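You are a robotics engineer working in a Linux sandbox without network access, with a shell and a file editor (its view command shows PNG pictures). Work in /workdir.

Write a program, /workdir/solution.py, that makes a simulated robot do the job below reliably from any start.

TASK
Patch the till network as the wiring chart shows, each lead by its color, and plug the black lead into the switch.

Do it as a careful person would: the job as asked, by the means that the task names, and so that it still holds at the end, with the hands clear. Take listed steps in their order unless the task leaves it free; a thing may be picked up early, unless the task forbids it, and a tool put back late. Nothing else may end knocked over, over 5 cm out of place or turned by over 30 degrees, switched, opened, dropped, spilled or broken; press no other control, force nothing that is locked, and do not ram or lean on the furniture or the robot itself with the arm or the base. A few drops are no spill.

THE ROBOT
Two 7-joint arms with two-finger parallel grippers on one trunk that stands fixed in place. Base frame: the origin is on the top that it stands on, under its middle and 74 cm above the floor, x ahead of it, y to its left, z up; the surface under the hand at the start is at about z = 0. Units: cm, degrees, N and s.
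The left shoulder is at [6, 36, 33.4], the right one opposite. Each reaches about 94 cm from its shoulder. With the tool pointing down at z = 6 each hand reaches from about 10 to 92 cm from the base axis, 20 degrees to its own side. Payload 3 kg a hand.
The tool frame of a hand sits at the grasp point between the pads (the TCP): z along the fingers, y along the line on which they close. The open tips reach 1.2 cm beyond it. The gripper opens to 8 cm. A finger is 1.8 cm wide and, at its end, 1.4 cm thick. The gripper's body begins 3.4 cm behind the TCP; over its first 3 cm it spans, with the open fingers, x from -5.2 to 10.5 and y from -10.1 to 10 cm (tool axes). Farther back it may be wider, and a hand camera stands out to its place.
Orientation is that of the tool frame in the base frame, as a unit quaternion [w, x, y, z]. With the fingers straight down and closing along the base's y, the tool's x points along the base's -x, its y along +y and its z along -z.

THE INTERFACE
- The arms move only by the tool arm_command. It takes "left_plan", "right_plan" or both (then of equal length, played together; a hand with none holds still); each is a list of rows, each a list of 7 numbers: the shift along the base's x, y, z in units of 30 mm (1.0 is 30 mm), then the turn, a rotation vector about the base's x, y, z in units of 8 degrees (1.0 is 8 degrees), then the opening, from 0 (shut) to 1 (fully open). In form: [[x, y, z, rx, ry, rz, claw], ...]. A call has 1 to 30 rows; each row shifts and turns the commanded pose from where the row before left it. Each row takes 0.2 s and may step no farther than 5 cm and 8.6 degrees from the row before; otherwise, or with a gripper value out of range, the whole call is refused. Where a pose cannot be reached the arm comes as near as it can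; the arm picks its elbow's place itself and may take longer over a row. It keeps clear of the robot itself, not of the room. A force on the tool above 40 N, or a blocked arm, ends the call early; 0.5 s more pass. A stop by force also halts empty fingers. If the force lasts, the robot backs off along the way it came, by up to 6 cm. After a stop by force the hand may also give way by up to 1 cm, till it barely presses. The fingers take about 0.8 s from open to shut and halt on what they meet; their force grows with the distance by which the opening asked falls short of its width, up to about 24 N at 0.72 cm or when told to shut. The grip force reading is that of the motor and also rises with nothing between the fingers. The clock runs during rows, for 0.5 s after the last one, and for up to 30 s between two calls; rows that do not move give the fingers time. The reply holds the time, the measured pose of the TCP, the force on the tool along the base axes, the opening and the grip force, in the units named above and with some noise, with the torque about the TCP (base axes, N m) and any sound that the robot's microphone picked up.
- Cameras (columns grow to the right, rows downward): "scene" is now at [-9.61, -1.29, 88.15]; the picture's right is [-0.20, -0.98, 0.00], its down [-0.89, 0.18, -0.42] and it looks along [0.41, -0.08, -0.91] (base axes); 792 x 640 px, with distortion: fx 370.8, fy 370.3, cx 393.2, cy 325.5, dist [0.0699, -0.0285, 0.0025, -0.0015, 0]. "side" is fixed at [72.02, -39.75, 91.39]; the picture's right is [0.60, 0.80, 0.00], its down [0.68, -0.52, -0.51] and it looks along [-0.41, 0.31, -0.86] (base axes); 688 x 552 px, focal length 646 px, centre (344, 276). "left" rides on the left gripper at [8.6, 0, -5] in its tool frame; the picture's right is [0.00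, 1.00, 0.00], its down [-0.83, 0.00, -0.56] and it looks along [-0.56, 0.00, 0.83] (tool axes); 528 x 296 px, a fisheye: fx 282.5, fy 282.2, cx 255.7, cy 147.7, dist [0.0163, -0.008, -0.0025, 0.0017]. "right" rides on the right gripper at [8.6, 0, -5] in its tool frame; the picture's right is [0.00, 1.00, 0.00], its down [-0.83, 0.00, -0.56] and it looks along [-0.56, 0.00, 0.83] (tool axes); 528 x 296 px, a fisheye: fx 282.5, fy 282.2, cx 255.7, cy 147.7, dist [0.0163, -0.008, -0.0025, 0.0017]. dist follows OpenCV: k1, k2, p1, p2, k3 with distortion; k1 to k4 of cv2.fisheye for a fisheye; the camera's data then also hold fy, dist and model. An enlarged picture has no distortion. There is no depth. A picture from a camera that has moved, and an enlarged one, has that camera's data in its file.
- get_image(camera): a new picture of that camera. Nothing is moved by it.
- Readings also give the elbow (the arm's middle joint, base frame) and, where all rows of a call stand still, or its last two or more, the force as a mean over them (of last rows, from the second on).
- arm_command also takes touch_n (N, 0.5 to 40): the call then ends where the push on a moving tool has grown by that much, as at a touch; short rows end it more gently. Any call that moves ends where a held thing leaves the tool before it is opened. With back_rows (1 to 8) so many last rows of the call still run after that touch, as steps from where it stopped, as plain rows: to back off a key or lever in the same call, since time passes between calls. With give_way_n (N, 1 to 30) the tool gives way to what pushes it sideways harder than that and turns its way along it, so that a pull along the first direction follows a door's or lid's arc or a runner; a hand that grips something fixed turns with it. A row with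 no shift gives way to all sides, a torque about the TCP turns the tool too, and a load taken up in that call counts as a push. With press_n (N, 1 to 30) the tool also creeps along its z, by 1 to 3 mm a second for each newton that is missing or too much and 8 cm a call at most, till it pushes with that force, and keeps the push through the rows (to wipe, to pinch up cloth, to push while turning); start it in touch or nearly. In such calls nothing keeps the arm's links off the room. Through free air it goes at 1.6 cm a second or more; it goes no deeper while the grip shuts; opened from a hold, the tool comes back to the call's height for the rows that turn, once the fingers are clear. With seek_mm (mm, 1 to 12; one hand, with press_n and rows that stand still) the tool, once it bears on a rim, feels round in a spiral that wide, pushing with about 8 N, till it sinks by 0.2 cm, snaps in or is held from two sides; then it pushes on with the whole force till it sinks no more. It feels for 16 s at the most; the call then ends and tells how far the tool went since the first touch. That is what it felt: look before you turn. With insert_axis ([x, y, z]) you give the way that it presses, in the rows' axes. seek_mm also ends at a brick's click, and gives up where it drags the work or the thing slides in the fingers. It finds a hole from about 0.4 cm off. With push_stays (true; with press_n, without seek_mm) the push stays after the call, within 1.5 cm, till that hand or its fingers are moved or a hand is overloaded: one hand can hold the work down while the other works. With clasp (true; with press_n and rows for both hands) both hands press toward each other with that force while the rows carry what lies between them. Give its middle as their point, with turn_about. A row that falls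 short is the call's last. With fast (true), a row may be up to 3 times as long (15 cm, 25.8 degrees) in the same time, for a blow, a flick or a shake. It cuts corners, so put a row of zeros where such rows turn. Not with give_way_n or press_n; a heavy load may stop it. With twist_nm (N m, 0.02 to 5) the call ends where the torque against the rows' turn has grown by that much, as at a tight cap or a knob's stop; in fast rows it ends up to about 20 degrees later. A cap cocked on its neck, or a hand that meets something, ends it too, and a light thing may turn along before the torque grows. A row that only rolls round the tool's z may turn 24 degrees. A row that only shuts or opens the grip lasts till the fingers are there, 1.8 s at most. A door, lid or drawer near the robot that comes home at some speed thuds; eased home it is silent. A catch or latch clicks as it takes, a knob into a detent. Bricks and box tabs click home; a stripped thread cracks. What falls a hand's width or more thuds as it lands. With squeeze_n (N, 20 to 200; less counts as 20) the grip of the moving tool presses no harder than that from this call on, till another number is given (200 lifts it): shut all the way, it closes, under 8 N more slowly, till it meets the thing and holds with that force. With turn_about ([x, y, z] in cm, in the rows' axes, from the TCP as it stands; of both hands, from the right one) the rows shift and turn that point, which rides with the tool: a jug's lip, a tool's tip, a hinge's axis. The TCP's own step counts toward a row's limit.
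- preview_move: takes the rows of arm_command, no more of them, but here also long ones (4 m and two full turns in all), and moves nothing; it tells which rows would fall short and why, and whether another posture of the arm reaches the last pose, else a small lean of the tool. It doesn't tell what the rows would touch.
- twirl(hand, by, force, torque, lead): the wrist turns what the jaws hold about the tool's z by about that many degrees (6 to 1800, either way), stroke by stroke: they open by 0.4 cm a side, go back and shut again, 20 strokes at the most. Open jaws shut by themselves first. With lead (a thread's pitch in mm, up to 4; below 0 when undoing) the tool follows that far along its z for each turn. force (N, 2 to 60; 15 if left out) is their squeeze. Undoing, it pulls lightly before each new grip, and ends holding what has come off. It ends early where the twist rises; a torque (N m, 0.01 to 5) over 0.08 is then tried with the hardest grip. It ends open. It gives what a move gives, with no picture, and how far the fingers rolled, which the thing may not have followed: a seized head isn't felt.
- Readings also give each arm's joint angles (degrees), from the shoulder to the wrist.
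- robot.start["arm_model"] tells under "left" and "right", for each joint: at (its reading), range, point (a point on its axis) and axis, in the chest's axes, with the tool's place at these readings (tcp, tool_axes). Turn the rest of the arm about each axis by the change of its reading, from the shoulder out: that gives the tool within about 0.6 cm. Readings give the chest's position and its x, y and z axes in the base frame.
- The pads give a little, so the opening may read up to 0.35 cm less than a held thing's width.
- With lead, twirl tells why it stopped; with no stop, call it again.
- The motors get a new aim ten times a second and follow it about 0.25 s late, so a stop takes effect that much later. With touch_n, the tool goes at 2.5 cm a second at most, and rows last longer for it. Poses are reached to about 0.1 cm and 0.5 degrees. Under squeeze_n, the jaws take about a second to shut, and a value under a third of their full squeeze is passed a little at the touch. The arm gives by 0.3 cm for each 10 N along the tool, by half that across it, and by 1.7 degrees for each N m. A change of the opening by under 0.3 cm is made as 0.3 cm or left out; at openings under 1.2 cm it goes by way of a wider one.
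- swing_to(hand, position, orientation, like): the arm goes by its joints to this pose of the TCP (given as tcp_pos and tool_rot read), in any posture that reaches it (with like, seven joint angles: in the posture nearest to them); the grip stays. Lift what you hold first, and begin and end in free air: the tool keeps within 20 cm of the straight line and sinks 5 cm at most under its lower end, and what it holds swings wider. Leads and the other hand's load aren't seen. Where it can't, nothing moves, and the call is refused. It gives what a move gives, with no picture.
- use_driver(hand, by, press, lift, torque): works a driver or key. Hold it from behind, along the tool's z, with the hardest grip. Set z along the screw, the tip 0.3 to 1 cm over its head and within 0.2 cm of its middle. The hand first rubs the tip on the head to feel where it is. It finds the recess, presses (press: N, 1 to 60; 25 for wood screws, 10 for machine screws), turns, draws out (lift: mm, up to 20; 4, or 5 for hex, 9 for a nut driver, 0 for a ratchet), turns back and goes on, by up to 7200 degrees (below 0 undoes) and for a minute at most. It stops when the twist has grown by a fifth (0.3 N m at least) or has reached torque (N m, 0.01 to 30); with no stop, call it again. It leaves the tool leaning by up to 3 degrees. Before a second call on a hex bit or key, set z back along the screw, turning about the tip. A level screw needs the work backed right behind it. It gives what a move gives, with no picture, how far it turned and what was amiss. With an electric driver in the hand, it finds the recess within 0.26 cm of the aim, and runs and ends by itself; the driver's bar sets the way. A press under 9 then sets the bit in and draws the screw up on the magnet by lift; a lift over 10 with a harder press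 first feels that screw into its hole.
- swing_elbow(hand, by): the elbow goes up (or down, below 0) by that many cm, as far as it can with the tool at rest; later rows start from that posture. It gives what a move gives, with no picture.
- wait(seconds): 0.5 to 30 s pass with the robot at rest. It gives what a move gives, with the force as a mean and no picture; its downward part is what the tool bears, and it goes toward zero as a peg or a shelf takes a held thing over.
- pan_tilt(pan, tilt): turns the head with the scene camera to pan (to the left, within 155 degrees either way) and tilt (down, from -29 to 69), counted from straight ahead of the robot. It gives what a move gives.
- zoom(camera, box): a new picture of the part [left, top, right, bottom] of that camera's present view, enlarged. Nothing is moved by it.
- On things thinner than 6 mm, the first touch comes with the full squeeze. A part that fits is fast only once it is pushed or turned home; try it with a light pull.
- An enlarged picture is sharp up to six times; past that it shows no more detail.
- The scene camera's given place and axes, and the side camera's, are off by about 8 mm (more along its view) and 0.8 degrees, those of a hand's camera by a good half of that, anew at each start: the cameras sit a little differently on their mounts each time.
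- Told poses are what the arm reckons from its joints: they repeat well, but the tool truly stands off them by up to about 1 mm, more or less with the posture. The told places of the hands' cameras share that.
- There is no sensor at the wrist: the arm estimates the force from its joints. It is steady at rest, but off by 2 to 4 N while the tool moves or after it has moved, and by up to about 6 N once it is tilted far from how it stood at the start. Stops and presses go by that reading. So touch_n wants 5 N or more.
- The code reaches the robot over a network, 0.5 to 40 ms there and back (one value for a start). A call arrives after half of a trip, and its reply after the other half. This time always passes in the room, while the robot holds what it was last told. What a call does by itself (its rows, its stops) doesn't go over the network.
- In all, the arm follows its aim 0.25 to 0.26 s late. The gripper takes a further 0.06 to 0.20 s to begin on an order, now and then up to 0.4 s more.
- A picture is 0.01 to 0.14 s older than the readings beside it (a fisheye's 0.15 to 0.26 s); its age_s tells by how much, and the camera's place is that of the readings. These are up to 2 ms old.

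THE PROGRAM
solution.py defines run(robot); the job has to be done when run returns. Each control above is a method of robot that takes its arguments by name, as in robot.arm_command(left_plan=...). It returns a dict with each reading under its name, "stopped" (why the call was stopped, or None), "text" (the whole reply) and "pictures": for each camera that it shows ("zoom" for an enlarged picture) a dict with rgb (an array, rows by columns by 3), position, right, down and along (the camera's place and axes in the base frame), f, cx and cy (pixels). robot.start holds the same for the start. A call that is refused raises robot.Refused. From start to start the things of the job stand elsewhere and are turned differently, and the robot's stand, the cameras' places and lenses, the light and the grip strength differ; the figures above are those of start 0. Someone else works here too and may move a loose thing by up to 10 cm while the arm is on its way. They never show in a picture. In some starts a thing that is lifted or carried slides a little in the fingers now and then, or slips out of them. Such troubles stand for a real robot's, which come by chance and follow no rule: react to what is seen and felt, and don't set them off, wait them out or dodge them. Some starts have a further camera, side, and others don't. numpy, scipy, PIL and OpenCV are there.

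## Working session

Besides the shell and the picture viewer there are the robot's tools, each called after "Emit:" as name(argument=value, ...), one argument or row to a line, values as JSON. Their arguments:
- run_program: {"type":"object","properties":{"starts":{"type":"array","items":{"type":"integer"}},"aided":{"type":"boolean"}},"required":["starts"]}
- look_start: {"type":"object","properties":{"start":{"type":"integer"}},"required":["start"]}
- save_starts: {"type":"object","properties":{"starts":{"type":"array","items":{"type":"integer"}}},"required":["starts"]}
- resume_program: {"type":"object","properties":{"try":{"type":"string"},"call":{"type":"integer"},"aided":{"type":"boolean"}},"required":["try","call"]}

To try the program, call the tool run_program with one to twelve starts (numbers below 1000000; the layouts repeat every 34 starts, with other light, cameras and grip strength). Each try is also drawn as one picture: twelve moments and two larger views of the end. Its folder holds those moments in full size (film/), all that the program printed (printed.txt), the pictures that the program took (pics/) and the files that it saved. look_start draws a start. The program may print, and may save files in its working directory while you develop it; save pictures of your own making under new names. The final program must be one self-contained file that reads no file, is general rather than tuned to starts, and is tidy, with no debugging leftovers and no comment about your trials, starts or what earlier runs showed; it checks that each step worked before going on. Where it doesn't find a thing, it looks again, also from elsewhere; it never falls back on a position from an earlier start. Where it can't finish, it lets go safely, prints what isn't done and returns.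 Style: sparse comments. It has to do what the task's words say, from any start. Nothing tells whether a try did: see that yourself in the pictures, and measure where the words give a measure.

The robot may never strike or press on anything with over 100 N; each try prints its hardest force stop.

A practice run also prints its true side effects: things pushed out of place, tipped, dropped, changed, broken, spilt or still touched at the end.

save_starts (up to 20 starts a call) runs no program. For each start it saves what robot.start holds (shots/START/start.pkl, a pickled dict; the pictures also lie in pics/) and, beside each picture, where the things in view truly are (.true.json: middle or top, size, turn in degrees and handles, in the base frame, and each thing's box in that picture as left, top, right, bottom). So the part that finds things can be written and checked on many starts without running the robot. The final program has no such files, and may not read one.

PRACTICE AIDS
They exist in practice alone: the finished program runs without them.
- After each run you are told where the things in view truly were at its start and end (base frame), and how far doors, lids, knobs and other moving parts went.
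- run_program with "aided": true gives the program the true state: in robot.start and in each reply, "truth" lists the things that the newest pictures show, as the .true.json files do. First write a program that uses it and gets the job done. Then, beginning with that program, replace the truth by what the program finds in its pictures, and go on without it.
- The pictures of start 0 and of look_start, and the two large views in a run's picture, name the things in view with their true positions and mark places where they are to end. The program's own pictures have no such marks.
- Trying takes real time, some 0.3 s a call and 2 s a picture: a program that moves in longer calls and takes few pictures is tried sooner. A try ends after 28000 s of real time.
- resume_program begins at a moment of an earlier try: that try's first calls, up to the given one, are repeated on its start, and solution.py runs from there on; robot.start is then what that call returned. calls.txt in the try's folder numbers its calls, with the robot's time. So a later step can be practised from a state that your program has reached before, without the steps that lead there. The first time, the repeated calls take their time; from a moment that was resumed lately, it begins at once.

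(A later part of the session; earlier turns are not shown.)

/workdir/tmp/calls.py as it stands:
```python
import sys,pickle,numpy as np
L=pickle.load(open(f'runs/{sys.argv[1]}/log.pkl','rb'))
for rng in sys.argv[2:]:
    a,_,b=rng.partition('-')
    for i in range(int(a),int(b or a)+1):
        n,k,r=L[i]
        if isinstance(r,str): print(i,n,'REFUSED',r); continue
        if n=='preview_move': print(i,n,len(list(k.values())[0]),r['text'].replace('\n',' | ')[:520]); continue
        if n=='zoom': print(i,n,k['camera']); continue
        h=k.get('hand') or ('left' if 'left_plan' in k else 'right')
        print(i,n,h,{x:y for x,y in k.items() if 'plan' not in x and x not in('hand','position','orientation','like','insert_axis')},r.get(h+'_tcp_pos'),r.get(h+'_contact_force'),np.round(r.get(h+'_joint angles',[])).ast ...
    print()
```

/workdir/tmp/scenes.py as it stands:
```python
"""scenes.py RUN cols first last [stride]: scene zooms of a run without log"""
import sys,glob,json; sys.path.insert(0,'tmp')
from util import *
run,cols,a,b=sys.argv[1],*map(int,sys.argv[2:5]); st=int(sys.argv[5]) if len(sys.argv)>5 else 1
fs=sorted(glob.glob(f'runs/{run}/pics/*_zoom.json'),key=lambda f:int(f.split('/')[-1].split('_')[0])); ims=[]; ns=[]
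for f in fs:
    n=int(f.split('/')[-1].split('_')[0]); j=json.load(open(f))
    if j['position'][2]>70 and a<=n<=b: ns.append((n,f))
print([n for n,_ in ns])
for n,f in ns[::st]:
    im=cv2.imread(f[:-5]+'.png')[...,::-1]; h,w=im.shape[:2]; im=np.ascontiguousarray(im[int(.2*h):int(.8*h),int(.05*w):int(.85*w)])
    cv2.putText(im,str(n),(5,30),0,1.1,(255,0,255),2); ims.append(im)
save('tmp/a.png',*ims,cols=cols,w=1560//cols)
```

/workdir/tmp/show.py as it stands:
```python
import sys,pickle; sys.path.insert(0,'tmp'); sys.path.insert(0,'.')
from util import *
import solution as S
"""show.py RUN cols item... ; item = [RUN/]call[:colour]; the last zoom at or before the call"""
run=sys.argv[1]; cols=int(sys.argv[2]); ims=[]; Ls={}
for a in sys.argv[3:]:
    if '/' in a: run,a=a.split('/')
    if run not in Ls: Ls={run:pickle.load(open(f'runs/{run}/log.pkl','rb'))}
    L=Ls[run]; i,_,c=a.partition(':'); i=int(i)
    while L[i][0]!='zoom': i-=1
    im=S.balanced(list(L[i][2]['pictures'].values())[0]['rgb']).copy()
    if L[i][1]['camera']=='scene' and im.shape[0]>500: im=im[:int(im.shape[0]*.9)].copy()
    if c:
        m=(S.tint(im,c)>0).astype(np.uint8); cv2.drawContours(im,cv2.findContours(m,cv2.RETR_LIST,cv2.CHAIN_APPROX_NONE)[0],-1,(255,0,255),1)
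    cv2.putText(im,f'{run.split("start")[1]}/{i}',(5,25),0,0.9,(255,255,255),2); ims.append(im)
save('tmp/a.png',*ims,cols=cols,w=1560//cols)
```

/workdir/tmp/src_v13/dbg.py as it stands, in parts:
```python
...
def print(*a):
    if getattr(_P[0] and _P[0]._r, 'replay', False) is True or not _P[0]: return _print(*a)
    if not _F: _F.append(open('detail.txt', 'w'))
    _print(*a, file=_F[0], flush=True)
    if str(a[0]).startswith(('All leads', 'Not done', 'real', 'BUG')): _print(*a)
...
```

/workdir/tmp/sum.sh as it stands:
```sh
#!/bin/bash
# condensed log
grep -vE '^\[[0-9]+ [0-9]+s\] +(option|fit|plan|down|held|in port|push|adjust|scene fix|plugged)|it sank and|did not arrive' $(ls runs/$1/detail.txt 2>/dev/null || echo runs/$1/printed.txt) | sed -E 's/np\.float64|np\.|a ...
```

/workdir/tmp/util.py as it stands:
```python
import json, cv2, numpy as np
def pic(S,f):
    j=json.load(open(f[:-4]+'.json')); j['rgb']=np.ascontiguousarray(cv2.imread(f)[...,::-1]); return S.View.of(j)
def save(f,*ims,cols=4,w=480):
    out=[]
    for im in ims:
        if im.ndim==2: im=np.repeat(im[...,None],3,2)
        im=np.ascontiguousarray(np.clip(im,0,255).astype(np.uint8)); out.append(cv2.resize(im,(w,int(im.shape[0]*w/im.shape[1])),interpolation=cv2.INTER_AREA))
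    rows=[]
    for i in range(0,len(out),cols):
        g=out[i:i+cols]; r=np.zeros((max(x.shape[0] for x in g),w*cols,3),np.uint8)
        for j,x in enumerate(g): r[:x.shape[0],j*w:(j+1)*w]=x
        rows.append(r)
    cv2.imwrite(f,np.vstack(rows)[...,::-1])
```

Emit:
run_program(
  starts=[1047,61,95,129,1033,1035,1045,1050,1051,1052,1053,1054],
)

```text
start 1047: the program ran to its end; ended at 3597 s after 2009 calls; force stops 0; side effects: none; picture: runs/040_start1047/film.png
truly, at the start (base frame, cm): yellow patch lead middle [29.9, 27.3, 0.5]; yellow plug middle [28.8, 51.2, 0.7], turned 0.0 degrees; yellow plug middle [32.0, 3.5, 0.7], turned -176.0 degrees; green patch lead middle [23.6, 27.8, 0.3]; green plug middle [23.2, 51.7, 0.7], turned 1.0 degrees; green plug middle [23.8, 3.9, 0.7], turned -179.0 degrees; red patch lead middle [29.4, 20.2, 0.4]; red plug middle [30.8, 44.0, 0.7], turned -5.0 degrees; red plug middle [29.5, -3.7, 0.7], turned -178.0 degrees; black power lead middle [25.1, -16.4, 0.6]; black plug middle [30.0, -9.6, 0.7], turned -73.0 degrees; wiring chart middle [56.7, 13.5, 13.3], turned -90.0 degrees; faucet lever middle [33.6, -30.2, 0.8], turned 0.0 degrees
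truly, at the end (base frame, cm): yellow patch lead middle [24.6, 20.5, 1.7]; yellow plug middle [33.9, 37.1, 3.4], turned -88.0 degrees; yellow plug middle [33.9, 4.3, 3.4], turned -91.0 degrees; green patch lead middle [21.8, 22.1, 1.7]; green plug middle [33.9, 32.7, 3.4], turned -90.0 degrees; green plug middle [33.9, 12.7, 3.4], turned -90.0 degrees; red patch lead middle [51.3, -27.1, 1.3]; red plug middle [63.0, -24.2, 1.3], turned 162.0 degrees; red plug middle [42.2, -44.2, 0.7], turned -16.0 degrees; black power lead middle [24.1, -15.4, 0.6]; black plug middle [26.8, -5.7, 0.7], turned -53.0 degrees; faucet leaflet middle [55.4, -68.0, 13.3], turned -90.0 degrees; swing spout middle [19.5, -67.8, 3.5], turned 0.0 degrees; chrome valve cover middle [38.6, -45.5, 1.6], turned -90.0 degrees; bonnet nut middle [30.8, -45.5, 0.8], turned -90.0 degrees; white bearing ring middle [21.0, -52.5, 0.4], turned -90.0 degrees
truly, parts that move: line laser power switch turns from 0 (shut) to 50 (open) degrees: -0 at the start, -0 to -0 on the way, -0 at the end; line laser pendulum lock turns from 0 (shut) to 50 (open) degrees: -0 at the start, -0 to -0 on the way, -0 at the end
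Not done: red in CAMERA, red in PORT 4, black in POWER
real 3474 cpu 213 calls 2010

start 61: the program ran to its end; ended at 871 s after 452 calls; force stops 0; side effects: none; picture: runs/040_start61/film.png
truly, at the start (base frame, cm): yellow patch lead middle [29.9, 27.3, 0.5]; yellow plug middle [28.8, 51.2, 0.7], turned 0.0 degrees; yellow plug middle [32.0, 3.5, 0.7], turned -176.0 degrees; green patch lead middle [23.6, 27.8, 0.3]; green plug middle [23.2, 51.7, 0.7], turned 1.0 degrees; green plug middle [23.8, 3.9, 0.7], turned -179.0 degrees; red patch lead middle [29.4, 20.2, 0.4]; red plug middle [30.8, 44.0, 0.7], turned -5.0 degrees; red plug middle [29.5, -3.7, 0.7], turned -178.0 degrees; black power lead middle [25.1, -16.4, 0.6]; black plug middle [30.0, -9.6, 0.7], turned -73.0 degrees; wiring chart middle [56.7, 13.5, 13.3], turned -90.0 degrees; line laser power switch middle [93.4, -21.0, 44.4], turned to -0.0 degrees (shut 0.0, open 50.0)
truly, at the end (base frame, cm): yellow patch lead middle [24.5, 20.8, 2.0]; yellow plug middle [33.9, 37.1, 3.4], turned 92.0 degrees; yellow plug middle [33.9, 4.3, 3.4], turned 88.0 degrees; green patch lead middle [21.7, 22.2, 1.8]; green plug middle [33.9, 32.7, 3.4], turned -90.0 degrees; green plug middle [33.9, 12.7, 3.4], turned -89.0 degrees; red patch lead middle [24.2, 12.8, 2.0]; red plug middle [33.9, 28.3, 3.4], turned -89.0 degrees; red plug middle [33.9, 0.1, 3.4], turned -91.0 degrees; black power lead middle [26.1, -11.9, 1.4]; black plug middle [33.7, -5.7, 3.4], turned -90.0 degrees; faucet leaflet middle [55.4, -68.0, 13.3], turned -90.0 degrees; swing spout middle [19.5, -67.8, 3.5], turned 0.0 degrees; chrome valve cover middle [38.6, -45.5, 1.6], turned -90.0 degrees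; bonnet nut middle [30.8, -45.5, 0.8], turned -90.0 degrees; white bearing ring middle [21.0, -52.5, 0.4], turned -90.0 degrees
truly, parts that move: line laser power switch turns from 0 (shut) to 50 (open) degrees: -0 at the start, -0 to -0 on the way, -0 at the end; line laser pendulum lock turns from 0 (shut) to 50 (open) degrees: -0 at the start, -0 to -0 on the way, -0 at the end
All leads are plugged in as the chart shows.
real 1045 cpu 72 calls 453

start 95: the program ran to its end; ended at 1008 s after 521 calls; force stops 0; side effects: none; picture: runs/040_start95/film.png
truly, at the start (base frame, cm): yellow patch lead middle [29.9, 27.3, 0.5]; yellow plug middle [28.8, 51.2, 0.7], turned 0.0 degrees; yellow plug middle [32.0, 3.5, 0.7], turned -176.0 degrees; green patch lead middle [23.6, 27.8, 0.3]; green plug middle [23.2, 51.7, 0.7], turned 1.0 degrees; green plug middle [23.8, 3.9, 0.7], turned -179.0 degrees; red patch lead middle [29.4, 20.2, 0.4]; red plug middle [30.8, 44.0, 0.7], turned -5.0 degrees; red plug middle [29.5, -3.7, 0.7], turned -178.0 degrees; black power lead middle [25.1, -16.4, 0.6]; black plug middle [30.0, -9.6, 0.7], turned -73.0 degrees; wiring chart middle [56.7, 13.5, 13.3], turned -90.0 degrees; faucet lever middle [33.6, -30.2, 0.8], turned 0.0 degrees; line laser power switch middle [93.4, -21.0, 44.4], turned to -0.0 degrees (shut 0.0, open 50.0)
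truly, at the end (base frame, cm): yellow patch lead middle [26.2, 19.8, 1.4]; yellow plug middle [33.9, 37.0, 3.4], turned -88.0 degrees; yellow plug middle [33.9, 4.3, 3.4], turned -92.0 degrees; green patch lead middle [22.1, 21.9, 1.6]; green plug middle [33.8, 32.7, 3.4], turned -90.0 degrees; green plug middle [33.9, 12.7, 3.4], turned -89.0 degrees; red patch lead middle [23.9, 13.7, 1.2]; red plug middle [33.9, 28.3, 3.4], turned -90.0 degrees; red plug middle [33.9, 0.1, 3.4], turned -90.0 degrees; black power lead middle [26.1, -11.9, 1.4]; black plug middle [33.7, -5.7, 3.4], turned -90.0 degrees; faucet leaflet middle [55.4, -68.0, 13.3], turned -90.0 degrees; swing spout middle [19.5, -67.8, 3.5], turned 0.0 degrees; chrome valve cover middle [38.6, -45.5, 1.6], turned -90.0 degrees; bonnet nut middle [30.8, -45.5, 0.8], turned -90.0 degrees; white bearing ring middle [21.0, -52.5, 0.4], turned -90.0 degrees
truly, parts that move: line laser power switch turns from 0 (shut) to 50 (open) degrees: -0 at the start, -0 to -0 on the way, -0 at the end; line laser pendulum lock turns from 0 (shut) to 50 (open) degrees: -0 at the start, -0 to -0 on the way, -0 at the end
All leads are plugged in as the chart shows.
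real 1196 cpu 86 calls 522

start 129: the program ran to its end; ended at 1125 s after 562 calls; force stops 0; side effects: none; picture: runs/040_start129/film.png
truly, at the start (base frame, cm): yellow patch lead middle [29.9, 27.3, 0.5]; yellow plug middle [28.8, 51.2, 0.7], turned 0.0 degrees; yellow plug middle [32.0, 3.5, 0.7], turned -176.0 degrees; green patch lead middle [23.6, 27.8, 0.3]; green plug middle [23.2, 51.7, 0.7], turned 1.0 degrees; green plug middle [23.8, 3.9, 0.7], turned -179.0 degrees; red patch lead middle [29.4, 20.2, 0.4]; red plug middle [30.8, 44.0, 0.7], turned -5.0 degrees; red plug middle [29.5, -3.7, 0.7], turned -178.0 degrees; black power lead middle [25.1, -16.4, 0.6]; black plug middle [30.0, -9.6, 0.7], turned -73.0 degrees; wiring chart middle [56.7, 13.5, 13.3], turned -90.0 degrees; line laser power switch middle [93.4, -21.0, 44.4], turned to -0.0 degrees (shut 0.0, open 50.0); line laser middle [107.5, -25.0, -10.5], turned -90.0 degrees
truly, at the end (base frame, cm): yellow patch lead middle [24.4, 20.8, 1.9]; yellow plug middle [33.8, 37.0, 3.4], turned 92.0 degrees; yellow plug middle [33.9, 4.3, 3.4], turned 88.0 degrees; green patch lead middle [21.7, 22.2, 1.7]; green plug middle [33.8, 32.7, 3.4], turned -89.0 degrees; green plug middle [33.9, 12.7, 3.4], turned -89.0 degrees; red patch lead middle [25.9, 15.7, 3.0]; red plug middle [33.7, 28.3, 3.4], turned -88.0 degrees; red plug middle [33.9, 0.1, 3.4], turned -90.0 degrees; black power lead middle [26.0, -11.8, 1.5]; black plug middle [33.7, -5.7, 3.4], turned -90.0 degrees; faucet leaflet middle [55.4, -68.0, 13.3], turned -90.0 degrees; swing spout middle [19.5, -67.8, 3.5], turned 0.0 degrees; chrome valve cover middle [38.6, -45.5, 1.6], turned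 -90.0 degrees; bonnet nut middle [30.8, -45.5, 0.8], turned -90.0 degrees; white bearing ring middle [21.0, -52.5, 0.4], turned -90.0 degrees
truly, parts that move: line laser power switch turns from 0 (shut) to 50 (open) degrees: -0 at the start, -0 to -0 on the way, -0 at the end; line laser pendulum lock turns from 0 (shut) to 50 (open) degrees: -0 at the start, -0 to -0 on the way, -0 at the end
All leads are plugged in as the chart shows.
real 1341 cpu 103 calls 563

start 1033: the program ran to its end; ended at 687 s after 371 calls; force stops 0; side effects: none; picture: runs/040_start1033/film.png
truly, at the start (base frame, cm): yellow patch lead middle [34.8, 18.6, 0.3]; yellow plug middle [36.9, 42.4, 0.7], turned -5.0 degrees; yellow plug middle [32.6, -5.2, 0.7], turned 175.0 degrees; green patch lead middle [21.6, -0.4, 0.3]; green plug middle [23.1, 23.4, 0.7], turned -4.0 degrees; green plug middle [19.9, -24.3, 0.7], turned 176.0 degrees; red patch lead middle [27.4, 0.8, 0.3]; red plug middle [31.2, 24.4, 0.7], turned -9.0 degrees; red plug middle [23.6, -22.8, 0.7], turned 171.0 degrees; black power lead middle [30.5, -28.8, 0.6]; black plug middle [35.3, -24.2, 0.7], turned -76.0 degrees; wiring chart middle [61.4, 5.3, 13.3], turned -87.0 degrees; faucet lever middle [38.6, -40.2, 0.8], turned 0.0 degrees; chrome spout nut middle [43.6, -48.0, 0.6], turned -90.0 degrees; red valve cartridge middle [35.8, -48.0, 2.7], turned -70.0 degrees; chrome valve cover middle [43.6, -55.5, 1.6], turned -90.0 degrees
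truly, at the end (base frame, cm): yellow patch lead middle [29.4, 10.6, 2.0]; yellow plug middle [38.9, 27.0, 3.4], turned -88.0 degrees; yellow plug middle [38.9, -5.7, 3.4], turned -91.0 degrees; green patch lead middle [26.7, 12.1, 1.8]; green plug middle [38.9, 22.7, 3.4], turned -89.0 degrees; green plug middle [38.9, 2.7, 3.4], turned -90.0 degrees; red patch lead middle [28.2, 4.1, 1.5]; red plug middle [38.9, 18.3, 3.4], turned -90.0 degrees; red plug middle [38.9, -9.9, 3.4], turned -90.0 degrees; black power lead middle [31.1, -21.7, 1.4]; black plug middle [38.7, -15.7, 3.4], turned -90.0 degrees; chrome valve cover middle [43.6, -55.5, 1.6], turned -90.0 degrees; bonnet nut middle [35.8, -55.5, 0.8], turned -90.0 degrees; swing spout middle [24.5, -77.8, 3.5], turned 0.0 degrees; rubber valve seat middle [28.0, -55.5, 0.8], turned -90.0 degrees; white bearing ring middle [26.0, -62.5, 0.4], turned -90.0 degrees
truly, parts that move: line laser power switch turns from 0 (shut) to 50 (open) degrees: -0 at the start, -0 to -0 on the way, -0 at the end
All leads are plugged in as the chart shows.
real 739 cpu 53 calls 372

start 1035: the program ran to its end; ended at 1027 s after 533 calls; force stops 0; side effects: none; picture: runs/040_start1035/film.png
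truly, at the start (base frame, cm): yellow patch lead middle [36.0, 13.0, 0.3]; yellow plug middle [35.9, 36.9, 0.7], turned 0.0 degrees; yellow plug middle [36.1, -10.9, 0.7], turned -180.0 degrees; green patch lead middle [20.7, 3.1, 0.3]; green plug middle [18.9, 26.9, 0.7], turned 4.0 degrees; green plug middle [22.4, -20.8, 0.7], turned -176.0 degrees; red patch lead middle [31.6, 15.7, 0.3]; red plug middle [32.7, 39.6, 0.7], turned -3.0 degrees; red plug middle [30.4, -8.1, 0.7], turned 177.0 degrees; black power lead middle [30.4, -28.4, 0.6]; black plug middle [34.5, -22.2, 0.7], turned -69.0 degrees; wiring chart middle [61.7, 6.3, 13.3], turned -88.0 degrees; faucet lever middle [38.6, -40.2, 0.8], turned 0.0 degrees; chrome spout nut middle [43.6, -48.0, 0.6], turned -90.0 degrees
truly, at the end (base frame, cm): yellow patch lead middle [33.0, 11.7, 3.7]; yellow plug middle [38.9, 27.1, 3.4], turned -90.0 degrees; yellow plug middle [38.9, -5.7, 3.4], turned -92.0 degrees; green patch lead middle [27.3, 13.4, 3.5]; green plug middle [38.9, 22.7, 3.4], turned 91.0 degrees; green plug middle [38.8, 2.7, 3.4], turned -92.0 degrees; red patch lead middle [28.2, 3.9, 1.6]; red plug middle [38.9, 18.3, 3.4], turned -89.0 degrees; red plug middle [38.9, -9.9, 3.4], turned -91.0 degrees; black power lead middle [31.1, -22.0, 1.5]; black plug middle [38.7, -15.7, 3.5], turned -90.0 degrees; chrome valve cover middle [43.6, -55.5, 1.6], turned -90.0 degrees; bonnet nut middle [35.8, -55.5, 0.8], turned -90.0 degrees; swing spout middle [24.5, -77.8, 3.5], turned 0.0 degrees; rubber valve seat middle [28.0, -55.5, 0.8], turned -90.0 degrees; white bearing ring middle [26.0, -62.5, 0.4], turned -90.0 degrees
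truly, parts that move: line laser power switch turns from 0 (shut) to 50 (open) degrees: -0 at the start, -0 to -0 on the way, -0 at the end
All leads are plugged in as the chart shows.
real 1117 cpu 74 calls 534

start 1045: the program ran to its end; ended at 760 s after 390 calls; force stops 0; side effects: none; picture: runs/040_start1045/film.png
truly, at the start (base frame, cm): yellow patch lead middle [22.2, -3.0, 0.3]; yellow plug middle [24.5, 20.6, 0.7], turned 1.0 degrees; yellow plug middle [19.9, -26.6, 0.7], turned 179.0 degrees; green patch lead middle [23.2, 3.6, 0.5]; green plug middle [20.2, 27.3, 0.7], turned 1.0 degrees; green plug middle [25.6, -20.2, 0.7], turned -179.0 degrees; red patch lead middle [31.7, 10.8, 0.3]; red plug middle [28.6, 34.5, 0.7], turned 7.0 degrees; red plug middle [34.7, -12.9, 0.7], turned -173.0 degrees; black power lead middle [30.9, -31.0, 0.6]; black plug middle [33.9, -26.0, 0.7], turned -62.0 degrees; wiring chart middle [61.0, 2.2, 13.3], turned -92.0 degrees; faucet lever middle [38.6, -40.2, 0.8], turned 0.0 degrees; chrome spout nut middle [43.6, -48.0, 0.6], turned -90.0 degrees; red valve cartridge middle [35.8, -48.0, 2.7], turned -70.0 degrees; chrome valve cover middle [43.6, -55.5, 1.6], turned -90.0 degrees
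truly, at the end (base frame, cm): yellow patch lead middle [29.4, 10.8, 2.8]; yellow plug middle [38.9, 27.1, 3.4], turned 91.0 degrees; yellow plug middle [38.9, -5.7, 3.4], turned 90.0 degrees; green patch lead middle [26.8, 12.3, 1.6]; green plug middle [38.9, 22.7, 3.4], turned -90.0 degrees; green plug middle [38.9, 2.7, 3.4], turned -90.0 degrees; red patch lead middle [28.1, 3.9, 1.6]; red plug middle [38.9, 18.3, 3.4], turned -89.0 degrees; red plug middle [38.9, -9.9, 3.4], turned -91.0 degrees; black power lead middle [31.1, -21.5, 1.4]; black plug middle [38.7, -15.7, 3.4], turned -90.0 degrees; chrome valve cover middle [43.6, -55.5, 1.6], turned -90.0 degrees; bonnet nut middle [35.8, -55.5, 0.8], turned -90.0 degrees; swing spout middle [24.5, -77.8, 3.5], turned 0.0 degrees; rubber valve seat middle [28.0, -55.5, 0.8], turned -90.0 degrees; white bearing ring middle [26.0, -62.5, 0.4], turned -90.0 degrees
All leads are plugged in as the chart shows.
real 821 cpu 55 calls 391

start 1050: the program ran to its end; ended at 576 s after 321 calls; force stops 1, the hardest at 40 N; side effects: none; picture: runs/040_start1050/film.png
truly, at the start (base frame, cm): yellow patch lead middle [21.1, 5.8, 0.5]; yellow plug middle [15.9, 29.2, 0.7], turned 10.0 degrees; yellow plug middle [26.0, -17.6, 0.7], turned -171.0 degrees; green patch lead middle [22.1, -0.1, 0.3]; green plug middle [24.7, 23.2, 0.7], turned 5.0 degrees; green plug middle [19.0, -23.4, 0.7], turned -177.0 degrees; red patch lead middle [29.5, 14.3, 0.3]; red plug middle [29.9, 38.2, 0.7], turned -1.0 degrees; red plug middle [29.1, -9.6, 0.7], turned 179.0 degrees; black power lead middle [30.5, -24.8, 0.6]; black plug middle [34.3, -20.2, 0.7], turned -70.0 degrees; wiring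 chart middle [61.4, 5.5, 13.3], turned -88.0 degrees; faucet lever middle [38.6, -35.2, 0.8], turned 0.0 degrees; chrome spout nut middle [43.6, -43.0, 0.6], turned -90.0 degrees; red valve cartridge middle [35.8, -43.0, 2.7], turned -70.0 degrees; chrome valve cover middle [43.6, -50.5, 1.6], turned -90.0 degrees
truly, at the end (base frame, cm): yellow patch lead middle [29.5, 15.6, 2.1]; yellow plug middle [38.9, 32.1, 3.4], turned -89.0 degrees; yellow plug middle [38.9, -0.7, 3.4], turned -91.0 degrees; green patch lead middle [26.7, 17.3, 1.8]; green plug middle [38.9, 27.7, 3.4], turned -90.0 degrees; green plug middle [38.9, 7.7, 3.4], turned -90.0 degrees; red patch lead middle [28.2, 8.8, 1.5]; red plug middle [38.9, 23.3, 3.4], turned -88.0 degrees; red plug middle [38.9, -4.9, 3.4], turned -90.0 degrees; black power lead middle [31.1, -16.5, 1.4]; black plug middle [38.7, -10.7, 3.4], turned -90.0 degrees; swing spout middle [24.5, -72.8, 3.5], turned 0.0 degrees; chrome valve cover middle [43.6, -50.5, 1.6], turned -90.0 degrees; bonnet nut middle [35.8, -50.5, 0.8], turned -90.0 degrees; white bearing ring middle [26.0, -57.5, 0.4], turned -90.0 degrees; faucet leaflet middle [60.4, -73.0, 13.3], turned -90.0 degrees
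truly, parts that move: line laser power switch turns from 0 (shut) to 50 (open) degrees: -0 at the start, -0 to -0 on the way, -0 at the end
All leads are plugged in as the chart shows.
real 670 cpu 43 calls 322

start 1051: the program ran to its end; ended at 707 s after 381 calls; force stops 1, the hardest at 61 N; side effects: none; picture: runs/040_start1051/film.png
truly, at the start (base frame, cm): yellow patch lead middle [21.3, -2.0, 0.6]; yellow plug middle [23.5, 21.7, 0.7], turned -7.0 degrees; yellow plug middle [21.6, -25.7, 0.7], turned -173.0 degrees; green patch lead middle [14.7, 0.0, 0.3]; green plug middle [15.8, 23.8, 0.7], turned -3.0 degrees; green plug middle [13.4, -23.9, 0.7], turned 177.0 degrees; red patch lead middle [24.0, 7.3, 0.4]; red plug middle [31.1, 30.1, 0.7], turned -17.0 degrees; red plug middle [18.8, -15.9, 0.7], turned 171.0 degrees; black power lead middle [29.4, -28.5, 0.6]; black plug middle [31.7, -21.6, 0.7], turned -65.0 degrees; wiring chart middle [60.7, 0.2, 13.3], turned -89.0 degrees; faucet lever middle [38.6, -40.2, 0.8], turned 0.0 degrees; red valve cartridge middle [35.8, -48.0, 2.7], turned -70.0 degrees; chrome spout nut middle [43.6, -48.0, 0.6], turned -90.0 degrees; chrome valve cover middle [43.6, -55.5, 1.6], turned -90.0 degrees
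truly, at the end (base frame, cm): yellow patch lead middle [31.6, 12.5, 2.6]; yellow plug middle [38.9, 27.1, 3.4], turned -88.0 degrees; yellow plug middle [38.9, -5.7, 3.4], turned -92.0 degrees; green patch lead middle [26.7, 12.1, 1.9]; green plug middle [38.9, 22.7, 3.4], turned -90.0 degrees; green plug middle [38.9, 2.7, 3.4], turned -89.0 degrees; red patch lead middle [32.8, 2.8, 2.5]; red plug middle [38.9, 18.3, 3.4], turned -88.0 degrees; red plug middle [38.8, -9.9, 3.4], turned -89.0 degrees; black power lead middle [31.1, -21.9, 1.5]; black plug middle [38.7, -15.7, 3.4], turned -90.0 degrees; chrome valve cover middle [43.6, -55.5, 1.6], turned -90.0 degrees; bonnet nut middle [35.8, -55.5, 0.8], turned -90.0 degrees; swing spout middle [24.5, -77.8, 3.5], turned 0.0 degrees; rubber valve seat middle [28.0, -55.5, 0.8], turned -90.0 degrees; white bearing ring middle [26.0, -62.5, 0.4], turned -90.0 degrees
truly, parts that move: line laser power switch turns from 0 (shut) to 50 (open) degrees: -0 at the start, -0 to -0 on the way, -0 at the end
All leads are plugged in as the chart shows.
real 889 cpu 55 calls 382

start 1052: the program ran to its end; ended at 523 s after 293 calls; force stops 0; side effects: none; picture: runs/040_start1052/film.png
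truly, at the start (base frame, cm): yellow patch lead middle [27.0, 4.5, 0.3]; yellow plug middle [27.5, 28.3, 0.7], turned -1.0 degrees; yellow plug middle [26.5, -19.5, 0.7], turned 179.0 degrees; green patch lead middle [21.8, -2.3, 0.3]; green plug middle [24.0, 21.5, 0.7], turned -5.0 degrees; green plug middle [19.5, -26.1, 0.7], turned 175.0 degrees; red patch lead middle [35.2, 14.7, 0.3]; red plug middle [33.4, 38.5, 0.7], turned 4.0 degrees; red plug middle [37.0, -9.2, 0.7], turned -176.0 degrees; black power lead middle [29.6, -27.4, 0.6]; black plug middle [33.2, -20.9, 0.7], turned -72.0 degrees; wiring chart middle [60.8, -0.9, 13.3], turned -92.0 degrees; faucet lever middle [38.6, -40.2, 0.8], turned 0.0 degrees; chrome spout nut middle [43.6, -48.0, 0.6], turned -90.0 degrees; red valve cartridge middle [35.8, -48.0, 2.7], turned -70.0 degrees; chrome valve cover middle [43.6, -55.5, 1.6], turned -90.0 degrees
truly, at the end (base frame, cm): yellow patch lead middle [29.7, 10.3, 1.6]; yellow plug middle [38.9, 27.1, 3.4], turned -89.0 degrees; yellow plug middle [38.9, -5.7, 3.4], turned -92.0 degrees; green patch lead middle [26.7, 12.2, 1.7]; green plug middle [38.9, 22.7, 3.4], turned -89.0 degrees; green plug middle [38.9, 2.7, 3.4], turned -90.0 degrees; red patch lead middle [28.9, 5.8, 1.8]; red plug middle [38.9, 18.3, 3.4], turned -90.0 degrees; red plug middle [38.9, -9.9, 3.4], turned -90.0 degrees; black power lead middle [31.1, -22.0, 1.4]; black plug middle [38.7, -15.7, 3.4], turned -90.0 degrees; chrome valve cover middle [43.6, -55.5, 1.6], turned -90.0 degrees; bonnet nut middle [35.8, -55.5, 0.8], turned -90.0 degrees; swing spout middle [24.5, -77.8, 3.5], turned 0.0 degrees; rubber valve seat middle [28.0, -55.5, 0.8], turned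 -90.0 degrees; white bearing ring middle [26.0, -62.5, 0.4], turned -90.0 degrees
truly, parts that move: line laser power switch turns from 0 (shut) to 50 (open) degrees: -0 at the start, -0 to -0 on the way, -0 at the end
All leads are plugged in as the chart shows.
real 582 cpu 40 calls 294

start 1053: the program ran to its end; ended at 560 s after 304 calls; force stops 0; side effects: none; picture: runs/040_start1053/film.png
truly, at the start (base frame, cm): yellow patch lead middle [23.6, 0.6, 0.5]; yellow plug middle [18.3, 23.9, 0.7], turned 8.0 degrees; yellow plug middle [27.1, -22.9, 0.7], turned 179.0 degrees; green patch lead middle [20.8, -1.7, 0.3]; green plug middle [24.8, 21.7, 0.7], turned -7.0 degrees; green plug middle [18.1, -25.3, 0.7], turned 178.0 degrees; red patch lead middle [33.8, 3.3, 0.3]; red plug middle [33.2, 27.2, 0.7], turned 1.0 degrees; red plug middle [34.4, -20.6, 0.7], turned -179.0 degrees; black power lead middle [30.0, -34.3, 0.6]; black plug middle [33.1, -28.6, 0.7], turned -64.0 degrees; wiring chart middle [60.4, -5.0, 13.3], turned -89.0 degrees; faucet lever middle [38.6, -45.2, 0.8], turned 0.0 degrees; chrome spout nut middle [43.6, -53.0, 0.6], turned -90.0 degrees; red valve cartridge middle [35.8, -53.0, 2.7], turned -70.0 degrees; chrome valve cover middle [43.6, -60.5, 1.6], turned -90.0 degrees
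truly, at the end (base frame, cm): yellow patch lead middle [29.5, 5.6, 2.0]; yellow plug middle [38.9, 22.1, 3.4], turned -89.0 degrees; yellow plug middle [38.9, -10.7, 3.4], turned -91.0 degrees; green patch lead middle [26.7, 7.2, 1.7]; green plug middle [38.9, 17.7, 3.4], turned -90.0 degrees; green plug middle [38.9, -2.3, 3.4], turned -90.0 degrees; red patch lead middle [28.2, -1.0, 1.6]; red plug middle [38.9, 13.3, 3.4], turned -90.0 degrees; red plug middle [38.9, -14.9, 3.4], turned -91.0 degrees; black power lead middle [31.0, -26.5, 1.5]; black plug middle [38.7, -20.7, 3.4], turned -90.0 degrees; chrome valve cover middle [43.6, -60.5, 1.6], turned -90.0 degrees; bonnet nut middle [35.8, -60.5, 0.8], turned -90.0 degrees; red valve cartridge middle [35.8, -53.0, 2.7], turned -70.0 degrees; rubber valve seat middle [28.0, -60.5, 0.8], turned -90.0 degrees; white bearing ring middle [26.0, -67.5, 0.4], turned -90.0 degrees
truly, parts that move: line laser power switch turns from 0 (shut) to 50 (open) degrees: -0 at the start, -0 to -0 on the way, -0 at the end
All leads are plugged in as the chart shows.
real 632 cpu 41 calls 305

start 1054: the program ran to its end; ended at 655 s after 351 calls; force stops 0; side effects: none; picture: runs/040_start1054/film.png
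truly, at the start (base frame, cm): yellow patch lead middle [21.3, -5.8, 0.3]; yellow plug middle [16.1, 17.5, 0.7], turned 12.0 degrees; yellow plug middle [26.3, -29.2, 0.7], turned -168.0 degrees; green patch lead middle [30.0, 5.2, 0.5]; green plug middle [23.3, 28.1, 0.7], turned 14.0 degrees; green plug middle [35.1, -18.1, 0.7], turned -174.0 degrees; red patch lead middle [28.3, -1.2, 0.3]; red plug middle [32.5, 21.9, 0.7], turned -24.0 degrees; red plug middle [30.3, -24.9, 0.7], turned -169.0 degrees; black power lead middle [30.1, -41.8, 0.6]; black plug middle [30.6, -37.1, 0.7], turned -62.0 degrees; faucet lever middle [38.6, -50.2, 0.8], turned 0.0 degrees; chrome spout nut middle [43.6, -58.0, 0.6], turned -90.0 degrees; red valve cartridge middle [35.8, -58.0, 2.7], turned -70.0 degrees; chrome valve cover middle [43.6, -65.5, 1.6], turned -90.0 degrees; wiring chart middle [61.6, -11.8, 13.3], turned -88.0 degrees
truly, at the end (base frame, cm): yellow patch lead middle [29.4, 0.6, 2.1]; yellow plug middle [38.9, 17.1, 3.4], turned -89.0 degrees; yellow plug middle [38.8, -15.7, 3.4], turned -91.0 degrees; green patch lead middle [30.8, 6.9, 1.3]; green plug middle [38.8, 12.7, 3.4], turned -92.0 degrees; green plug middle [38.9, -7.3, 3.4], turned -92.0 degrees; red patch lead middle [30.2, -3.1, 2.2]; red plug middle [38.9, 8.3, 3.4], turned -89.0 degrees; red plug middle [38.8, -19.9, 3.4], turned -92.0 degrees; black power lead middle [31.1, -31.7, 1.5]; black plug middle [38.7, -25.7, 3.4], turned -90.0 degrees; red valve cartridge middle [35.8, -58.0, 2.7], turned -70.0 degrees; chrome valve cover middle [43.6, -65.5, 1.6], turned -90.0 degrees; bonnet nut middle [35.8, -65.5, 0.8], turned -90.0 degrees; rubber valve seat middle [28.0, -65.5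, 0.8], turned -90.0 degrees; blue index button middle [28.0, -58.0, 0.6], turned -90.0 degrees
truly, parts that move: line laser power switch turns from 0 (shut) to 50 (open) degrees: -0 at the start, -0 to -0 on the way, -0 at the end
All leads are plugged in as the chart shows.
real 754 cpu 49 calls 352
```

```bash
cd /workdir; tmp/sum.sh 040_start1047 170 | head -120; python3 tmp/scenes.py 040_start1047 3 40 900 1 2>&1 | tail -1
```

```text
[50 86s] DO yellow 0 plug left [ -6. 13. 1. 91. -10. 0.] False
[61 101s] width 1.42
[62 103s] destinations 0 200 [-15. -26. 45.] 27.0 0.86
[71 133s] snagged [(0.0), (0.0), (0.0)] [-15.92 -26.92 10.92 45.12 -9.99 0.18] [-1.4 -1.9 -0.5]
[75 148s] DO yellow 0 plug right [-21. -21. 1. 115. 7. 0.] True
[87 166s] width 1.42
[100 193s] depth 1.364 pitch 0 True [ 1.86 -0.02 0.05 -0.17 -0.56 0.18] [-2.2 1.5 0. ] []
[105 214s] DO yellow 6 slide left [ -7. -34. 1. 0. 0. 0.] False
 # 116  7 (left hand): the force on the tool changed by as much as was asked []
 # 117  2 (left hand): the force on the tool changed by as much as was asked []
the fingers did not get down to the yellow lead
[122 251s] DO red 2 plug left [ -4. 5. 2. 85. -20. 0.] False
[133 267s] width 1.42
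[134 269s] destinations 0 200 [-15. -24. 40.] 22.2 0.95
[142 294s] snagged [(0.0), (0.0), (0.0)] [-15.36 -24.36 10.96 40.45 -29.83 -0.11] [-0.3 0.5 -0.9]
[146 311s] DO yellow 6 slide right [ -5. -35. 1. 0. 8. 0.] False
[159 332s] slid [-6.5 0.15 0.29] [-6.7 2.11 11.4 ]
[163 349s] DO yellow 6 plug left [-10. -39. 2. -78. 7. 5.] True
[175 366s] width 1.42
[184 382s] depth 1.202 pitch 0 True [ 1.7 -0.07 0.07 -0.51 -2.28 1.06] [-4.1 -1.29 1.1 ] []
[196 415s] DO red 2 plug right [-18. -25. 1. 128. 0. 0.] False
[208 430s] width 0.38
the fingers did not close on the red lead alone
[220 465s] DO red 7 plug left [ -7. -38. 2. -122. -10. 9.] True
the red plug lies on its side
[239 506s] DO red 2 cable right [-19. -21. 1. 227. 0. 0.] False
[251 523s] width 0.0
[252 525s] destinations 0 200 [-19. -28. 268.] 21.8 0.37
[260 537s] snagged [(0.0), (0.0), (0.0)] [-17.16 -23.66 11.03 171.15 -11.98 0.12] [ 1.9 2. -1.4]
[271 566s] DO red 7 turn right [ -6. -19. 1. -20. 12. 0.] False
[283 582s] width 0.34
[284 584s] destinations -66.0 200 [ -9. -52. -46.] 14.3 0.68
[294 615s] snagged [(0.0), (0.0), (0.156)] [-23.07 -37.5 11.05 -30.85 -0.03 0.11] [0. 1.8 0.6]
[296 615s] snagged [(0.0), (0.0), (0.161)] [-23.07 -37.49 11.03 -30.85 -0.03 0.11] [0.1 1.9 0.7]
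[298 616s] snagged [(0.0), (0.0), (0.161)] [-23.07 -37.49 11.03 -30.85 -0.03 0.11] [0.1 1.9 0.7]
[300 617s] snagged [(0.0), (0.0), (0.161)] [-23.07 -37.49 11.03 -30.85 -0.03 0.11] [0. 1.9 0.7]
[304 620s] snagged [(0.0), (0.0), (0.159)] [-23.02 -37.53 11.09 -30.96 -0.11 -0.03] [-0.3 1.6 -1.2]
[306 621s] snagged [(0.0), (0.0), (0.159)] [-23.01 -37.53 11.06 -30.96 -0.08 -0.14] [-0.4 1.6 -1.2]
[308 622s] snagged [(0.0), (0.0), (0.163)] [-23.01 -37.53 11.06 -30.96 -0.08 -0.14] [-0.3 1.5 -1.1]
[310 623s] snagged [(0.0), (0.0), (0.159)] [-23.01 -37.54 11.06 -30.96 -0.08 -0.14] [-0.3 1.6 -1.2]
[321 656s] DO green 4 plug left [ -16. -31. 1. -113. 0. 0.] True
[333 671s] width 1.39
[342 689s] depth 1.329 pitch 0 True [ 1.83 -0.02 0.04 -0.34 -0.88 -0.15] [-3.9 -1.49 -1.1 ] []
[352 720s] DO green 1 plug left [ -11. 13. 2. -106. 14. 0.] False
[371 761s] DO green 1 cable left [-12. 10. 2. 76. -25. 0.] False
[382 773s] width 0.36
[383 778s] destinations 0 200 [ -5. -14. -1.] 19.2 0.98
[391 799s] snagged [(0.0), (0.0), (0.0)] [ -9.27 -13.87 10.99 -3.05 -25.07 -0.07] [-0.8 -1.5 -1.2]
[395 821s] DO green 1 plug right [ -7. -13. 1. -1. 0. 0.] True
 # 396 None ['heard: thud, thud']
[407 836s] width 1.42
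[419 854s] depth 1.428 pitch 0 True [ 1.93 0.02 -0.04 -0.41 -0.96 -0.51] [-1.2 1.7 -0.7] []
no way is seen to take a lead (red)
no way is seen to take a lead (red)
no way is seen to take a lead (red)
no way is seen to take a lead (red)
no way is seen to take a lead (red)
no way is seen to take a lead (red)
no way is seen to take a lead (red)
no way is seen to take a lead (red)
no way is seen to take a lead (red)
no way is seen to take a lead (red)
no way is seen to take a lead (red)
no way is seen to take a lead (red)
no way is seen to take a lead (red)
no way is seen to take a lead (red)
no way is seen to take a lead (red)
no way is seen to take a lead (red)
no way is seen to take a lead (red)
no way is seen to take a lead (red)
no way is seen to take a lead (red)
no way is seen to take a lead (red)
no way is seen to take a lead (red)
no way is seen to take a lead (red)
no way is seen to take a lead (red)
no way is seen to take a lead (red)
no way is seen to take a lead (red)
no way is seen to take a lead (red)
no way is seen to take a lead (red)
no way is seen to take a lead (red)
no way is seen to take a lead (red)
no way is seen to take a lead (red)
no way is seen to take a lead (red)
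no way is seen to take a lead (red)
no way is seen to take a lead (red)
no way is seen to take a lead (red)
no way is seen to take a lead (red)
no way is seen to take a lead (red)
no way is seen to take a lead (red)
no way is seen to take a lead (red)
no way is seen to take a lead (red)
no way is seen to take a lead (red)
no way is seen to take a lead (red)
no way is seen to take a lead (red)
no way is seen to take a lead (red)
no way is seen to take a lead (red)
no way is seen to take a lead (red)
no way is seen to take a lead (red)
no way is seen to take a lead (red)
no way is seen to take a lead (red)
no way is seen to take a lead (red)
no way is seen to take a lead (red)
no way is seen to take a lead (red)
no way is seen to take a lead (red)
no way is seen to take a lead (red)
no way is seen to take a lead (red)
no way is seen to take a lead (red)
no way is seen to take a lead (red)
no way is seen to take a lead (red)
no way is seen to take a lead (red)
no way is seen to take a lead (red)
no way is seen to take a lead (red)
no way is seen to take a lead (red)
no way is seen to take a lead (red)
no way is seen to take a lead (red)
no way is seen to take a lead (red)
no way is seen to take a lead (red)
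no way is seen to take a lead (red)
Not done: red in CAMERA, red in PORT 4, black in POWER
real 3474 cpu 213 calls 2010
[53, 54, 93, 127, 147, 174, 193, 221, 248, 268, 302, 357, 390, 410, 440, 470, 496, 522, 548, 572, 598, 621, 645, 671, 694, 720, 746, 769, 795, 818, 842, 867, 891]
```

```bash
cd /workdir; python3 tmp/calls.py 040_start1047 283-316 | cut -c1-200; python3 tmp/show.py 040_start1047 3 266 279 294 304 316 391
```

```text
283 arm_command right {} [28.85, 18.45, 1.3] [1.1, 1.0, 0.2] [61, 39, 6, 116, -9, 26, 89] None
284 arm_command right {} [28.86, 18.47, 6.51] [0.2, 0.5, -0.6] [60, 32, 7, 118, -8, 31, 88] None
285 preview_move 30 every row is in reach
286 arm_command right {'touch_n': 15.0} [11.53, -0.38, 15.97] [3.1, 0.9, 0.6] [60, 26, 13, 119, 10, 100, 102] None
287 arm_command right {'touch_n': 15.0} [11.54, -0.35, 9.73] [3.2, 2.7, 0.9] [61, 34, 13, 118, 8, 94, 102] None
288 arm_command right {} [11.54, -0.35, 9.73] [3.2, 2.8, 0.7] [61, 34, 13, 118, 8, 94, 102] None
289 arm_command right {'touch_n': 12} [11.51, -0.35, 3.56] [0.4, 2.7, 1.8] [75, 15, 3, 161, -11, 5, 120] None
290 arm_command right {} [11.52, -0.37, 3.56] [0.3, 2.7, 1.8] [75, 15, 3, 161, -11, 5, 120] None
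291 arm_command right {'touch_n': 10} [11.51, -0.4, 4.89] [-0.1, 2.7, -0.3] [78, 12, 2, 162, -4, 7, 115] None
292 arm_command right {} [11.5, -0.4, 4.84] [-0.5, 2.3, -0.7] [78, 12, 2, 162, -4, 7, 115] None
293 arm_command right {'touch_n': 10} [11.48, -0.39, 11.06] [0.0, 1.8, 0.6] [76, -2, 5, 163, 0, 19, 112] None
294 zoom right
295 arm_command right {'touch_n': 10} [11.48, -0.38, 11.04] [0.1, 1.9, 0.7] [76, -2, 5, 163, 0, 19, 112] None
296 zoom right
297 arm_command right {'touch_n': 10} [11.48, -0.38, 11.04] [0.1, 1.9, 0.7] [76, -2, 5, 163, 0, 19, 112] None
298 zoom right
299 arm_command right {'touch_n': 10} [11.48, -0.38, 11.04] [0.0, 1.9, 0.7] [76, -2, 5, 163, 0, 19, 112] None
300 zoom right
301 preview_move 5 every row is in reach
302 arm_command right {'touch_n': 15.0} [11.49, -0.39, 10.08] [2.6, 2.5, -0.5] [72, 13, 4, 140, 10, 62, 100] None
303 arm_command right {'touch_n': 10} [11.53, -0.42, 11.1] [-0.3, 1.6, -1.2] [74, -3, 7, 164, 1, 19, 111] None
304 zoom right
305 arm_command right {'touch_n': 10} [11.54, -0.42, 11.07] [-0.4, 1.6, -1.2] [74, -3, 7, 163, 1, 19, 111] None
306 zoom right
307 arm_command right {'touch_n': 10} [11.54, -0.42, 11.07] [-0.3, 1.5, -1.1] [74, -3, 7, 163, 1, 19, 111] None
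308 zoom right
309 arm_command right {'touch_n': 10} [11.54, -0.43, 11.07] [-0.3, 1.6, -1.2] [74, -3, 7, 163, 1, 19, 111] None
310 zoom right
311 preview_move 5 every row is in reach
312 arm_command right {'touch_n': 15.0} [11.48, -0.45, 10.07] [2.1, 2.5, -1.5] [75, 13, 2, 140, 11, 61, 100] None
313 arm_command right {'touch_n': 15.0} [11.5, -0.41, 33.09] [0.6, -0.2, -0.9] [78, -34, 3, 151, 2, 63, 90] None
314 swing_to right {} [41.79, -23.31, 35.43] [1.0, 3.4, -1.5] [18, -31, 1, 146, 1, 66, 46] None
315 swing_to right {} [35.74, -62.77, 37.97] [0.9, 2.3, 0.4] [-41, -28, -1, 140, 0, 68, 0] None
316 zoom scene
```

View /workdir/tmp/a.png

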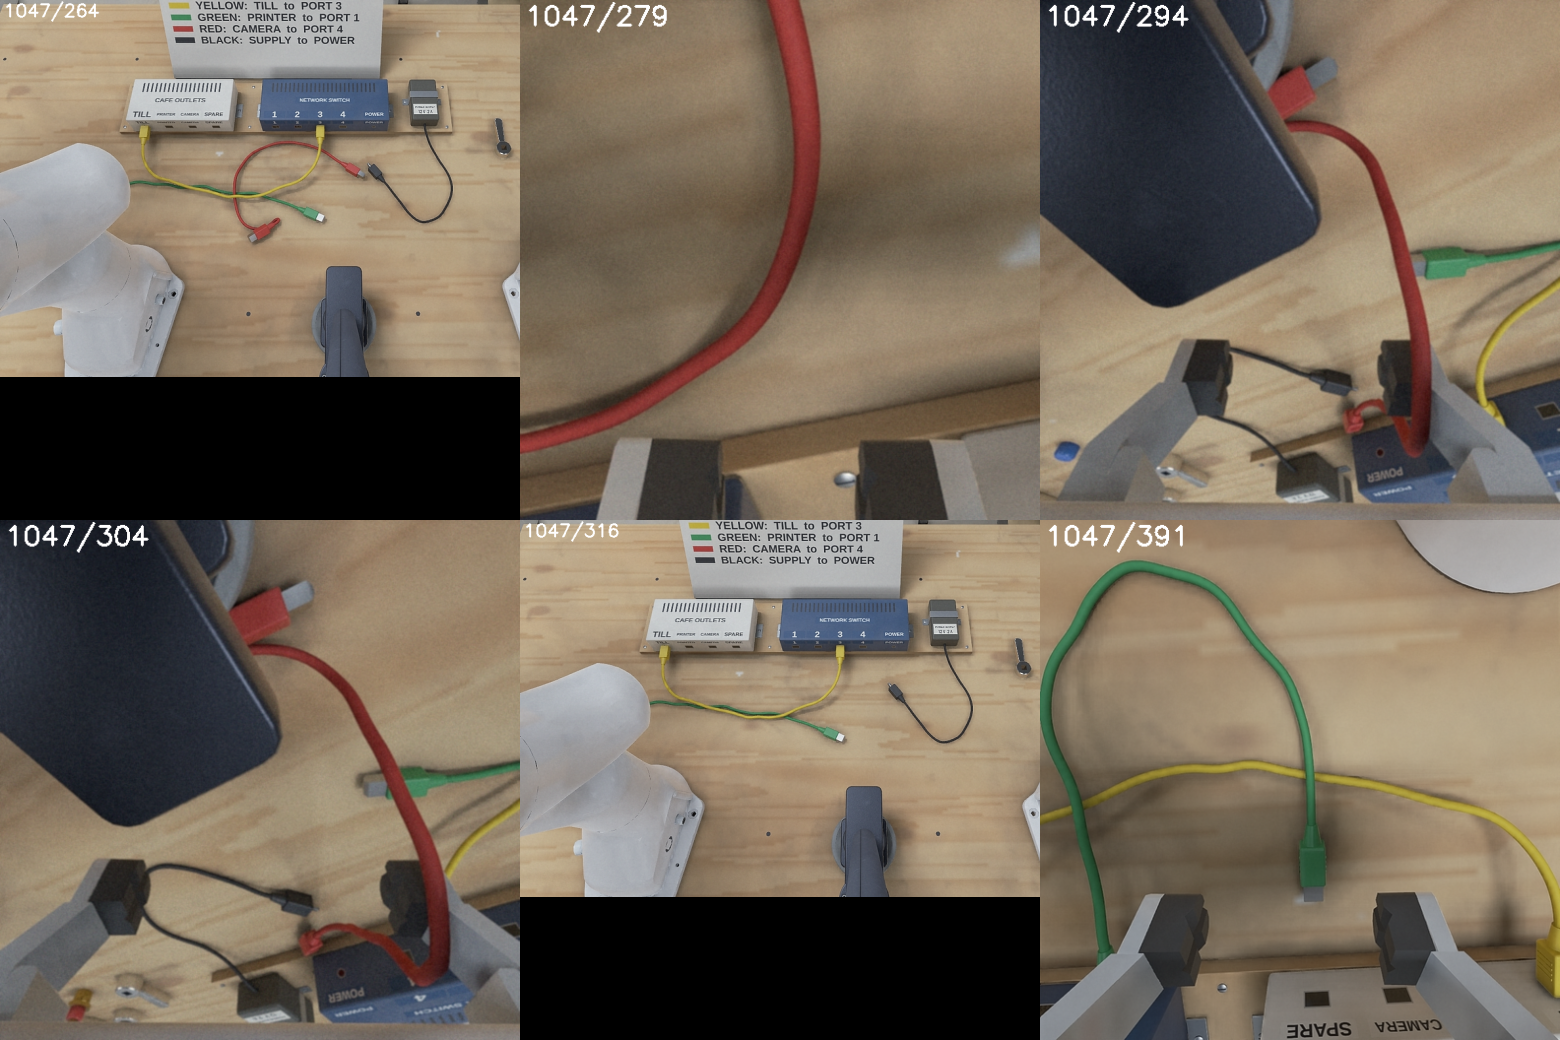

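```bash
cd /workdir; python3 - <<'E'
import glob,re
from collections import Counter
tot=Counter()
for f in sorted(glob.glob('runs/03[3-9]_*/detail.txt')+glob.glob('runs/04*/detail.txt')):
    run=f.split('/')[1]; seq=[]; do=None
    def flush():
        if seq: tot[do[2]]+=1
        if seq and max(s[1] for s in seq)>0.025: print(run,do,seq)
    for l in open(f):
        if ' DO ' in l: flush(); seq=[]; do=l.split('DO')[1].split()[:4]
        m=re.match(r'\[(\d+) \d+s\]\s+snagged \[(.*?)\] \[(.*?)\]',l)
        if m: seq.append((int(m[1]),max(float(x) for x in re.findall(r'\d+\.\d+',m[2].replace('float64','')))))
    flush()
print(tot)
E
grep -l "thud" runs/03[3-9]_*/detail.txt runs/04*/detail.txt; grep -h " DO .* turn " runs/03[3-9]_*/detail.txt runs/04*/detail.txt | wc -l; grep -n "HAND_POINTS" -A6 src/p2_leads.py | tail -12
```

```text
runs/034_start41/detail.txt
runs/036_start58/detail.txt
runs/040_start1047/detail.txt
29
332:HAND_POINTS = np.concatenate([
333-    block([-2.4, 2.4], np.linspace(-10.1, 10.1, 31), [3.4]), block([-1.2, 0, 1.2], [-10.1, 10.1], [3.4]),
334-    block([-3.2, 3.2], np.linspace(-10.3, 10.3, 11), [5.0]), block([3.4, 4.4, 5.4], [-1.6, 0, 1.6], [4.4]),
335-    block([-7.4, -9.2, -11.0], [-2.2, 2.2], [3.4])])Traceback (most recent call last):
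  File "<stdin>", line 10, in <module>
  File "<stdin>", line 7, in flush
TypeError: 'NoneType' object is not subscriptable
```

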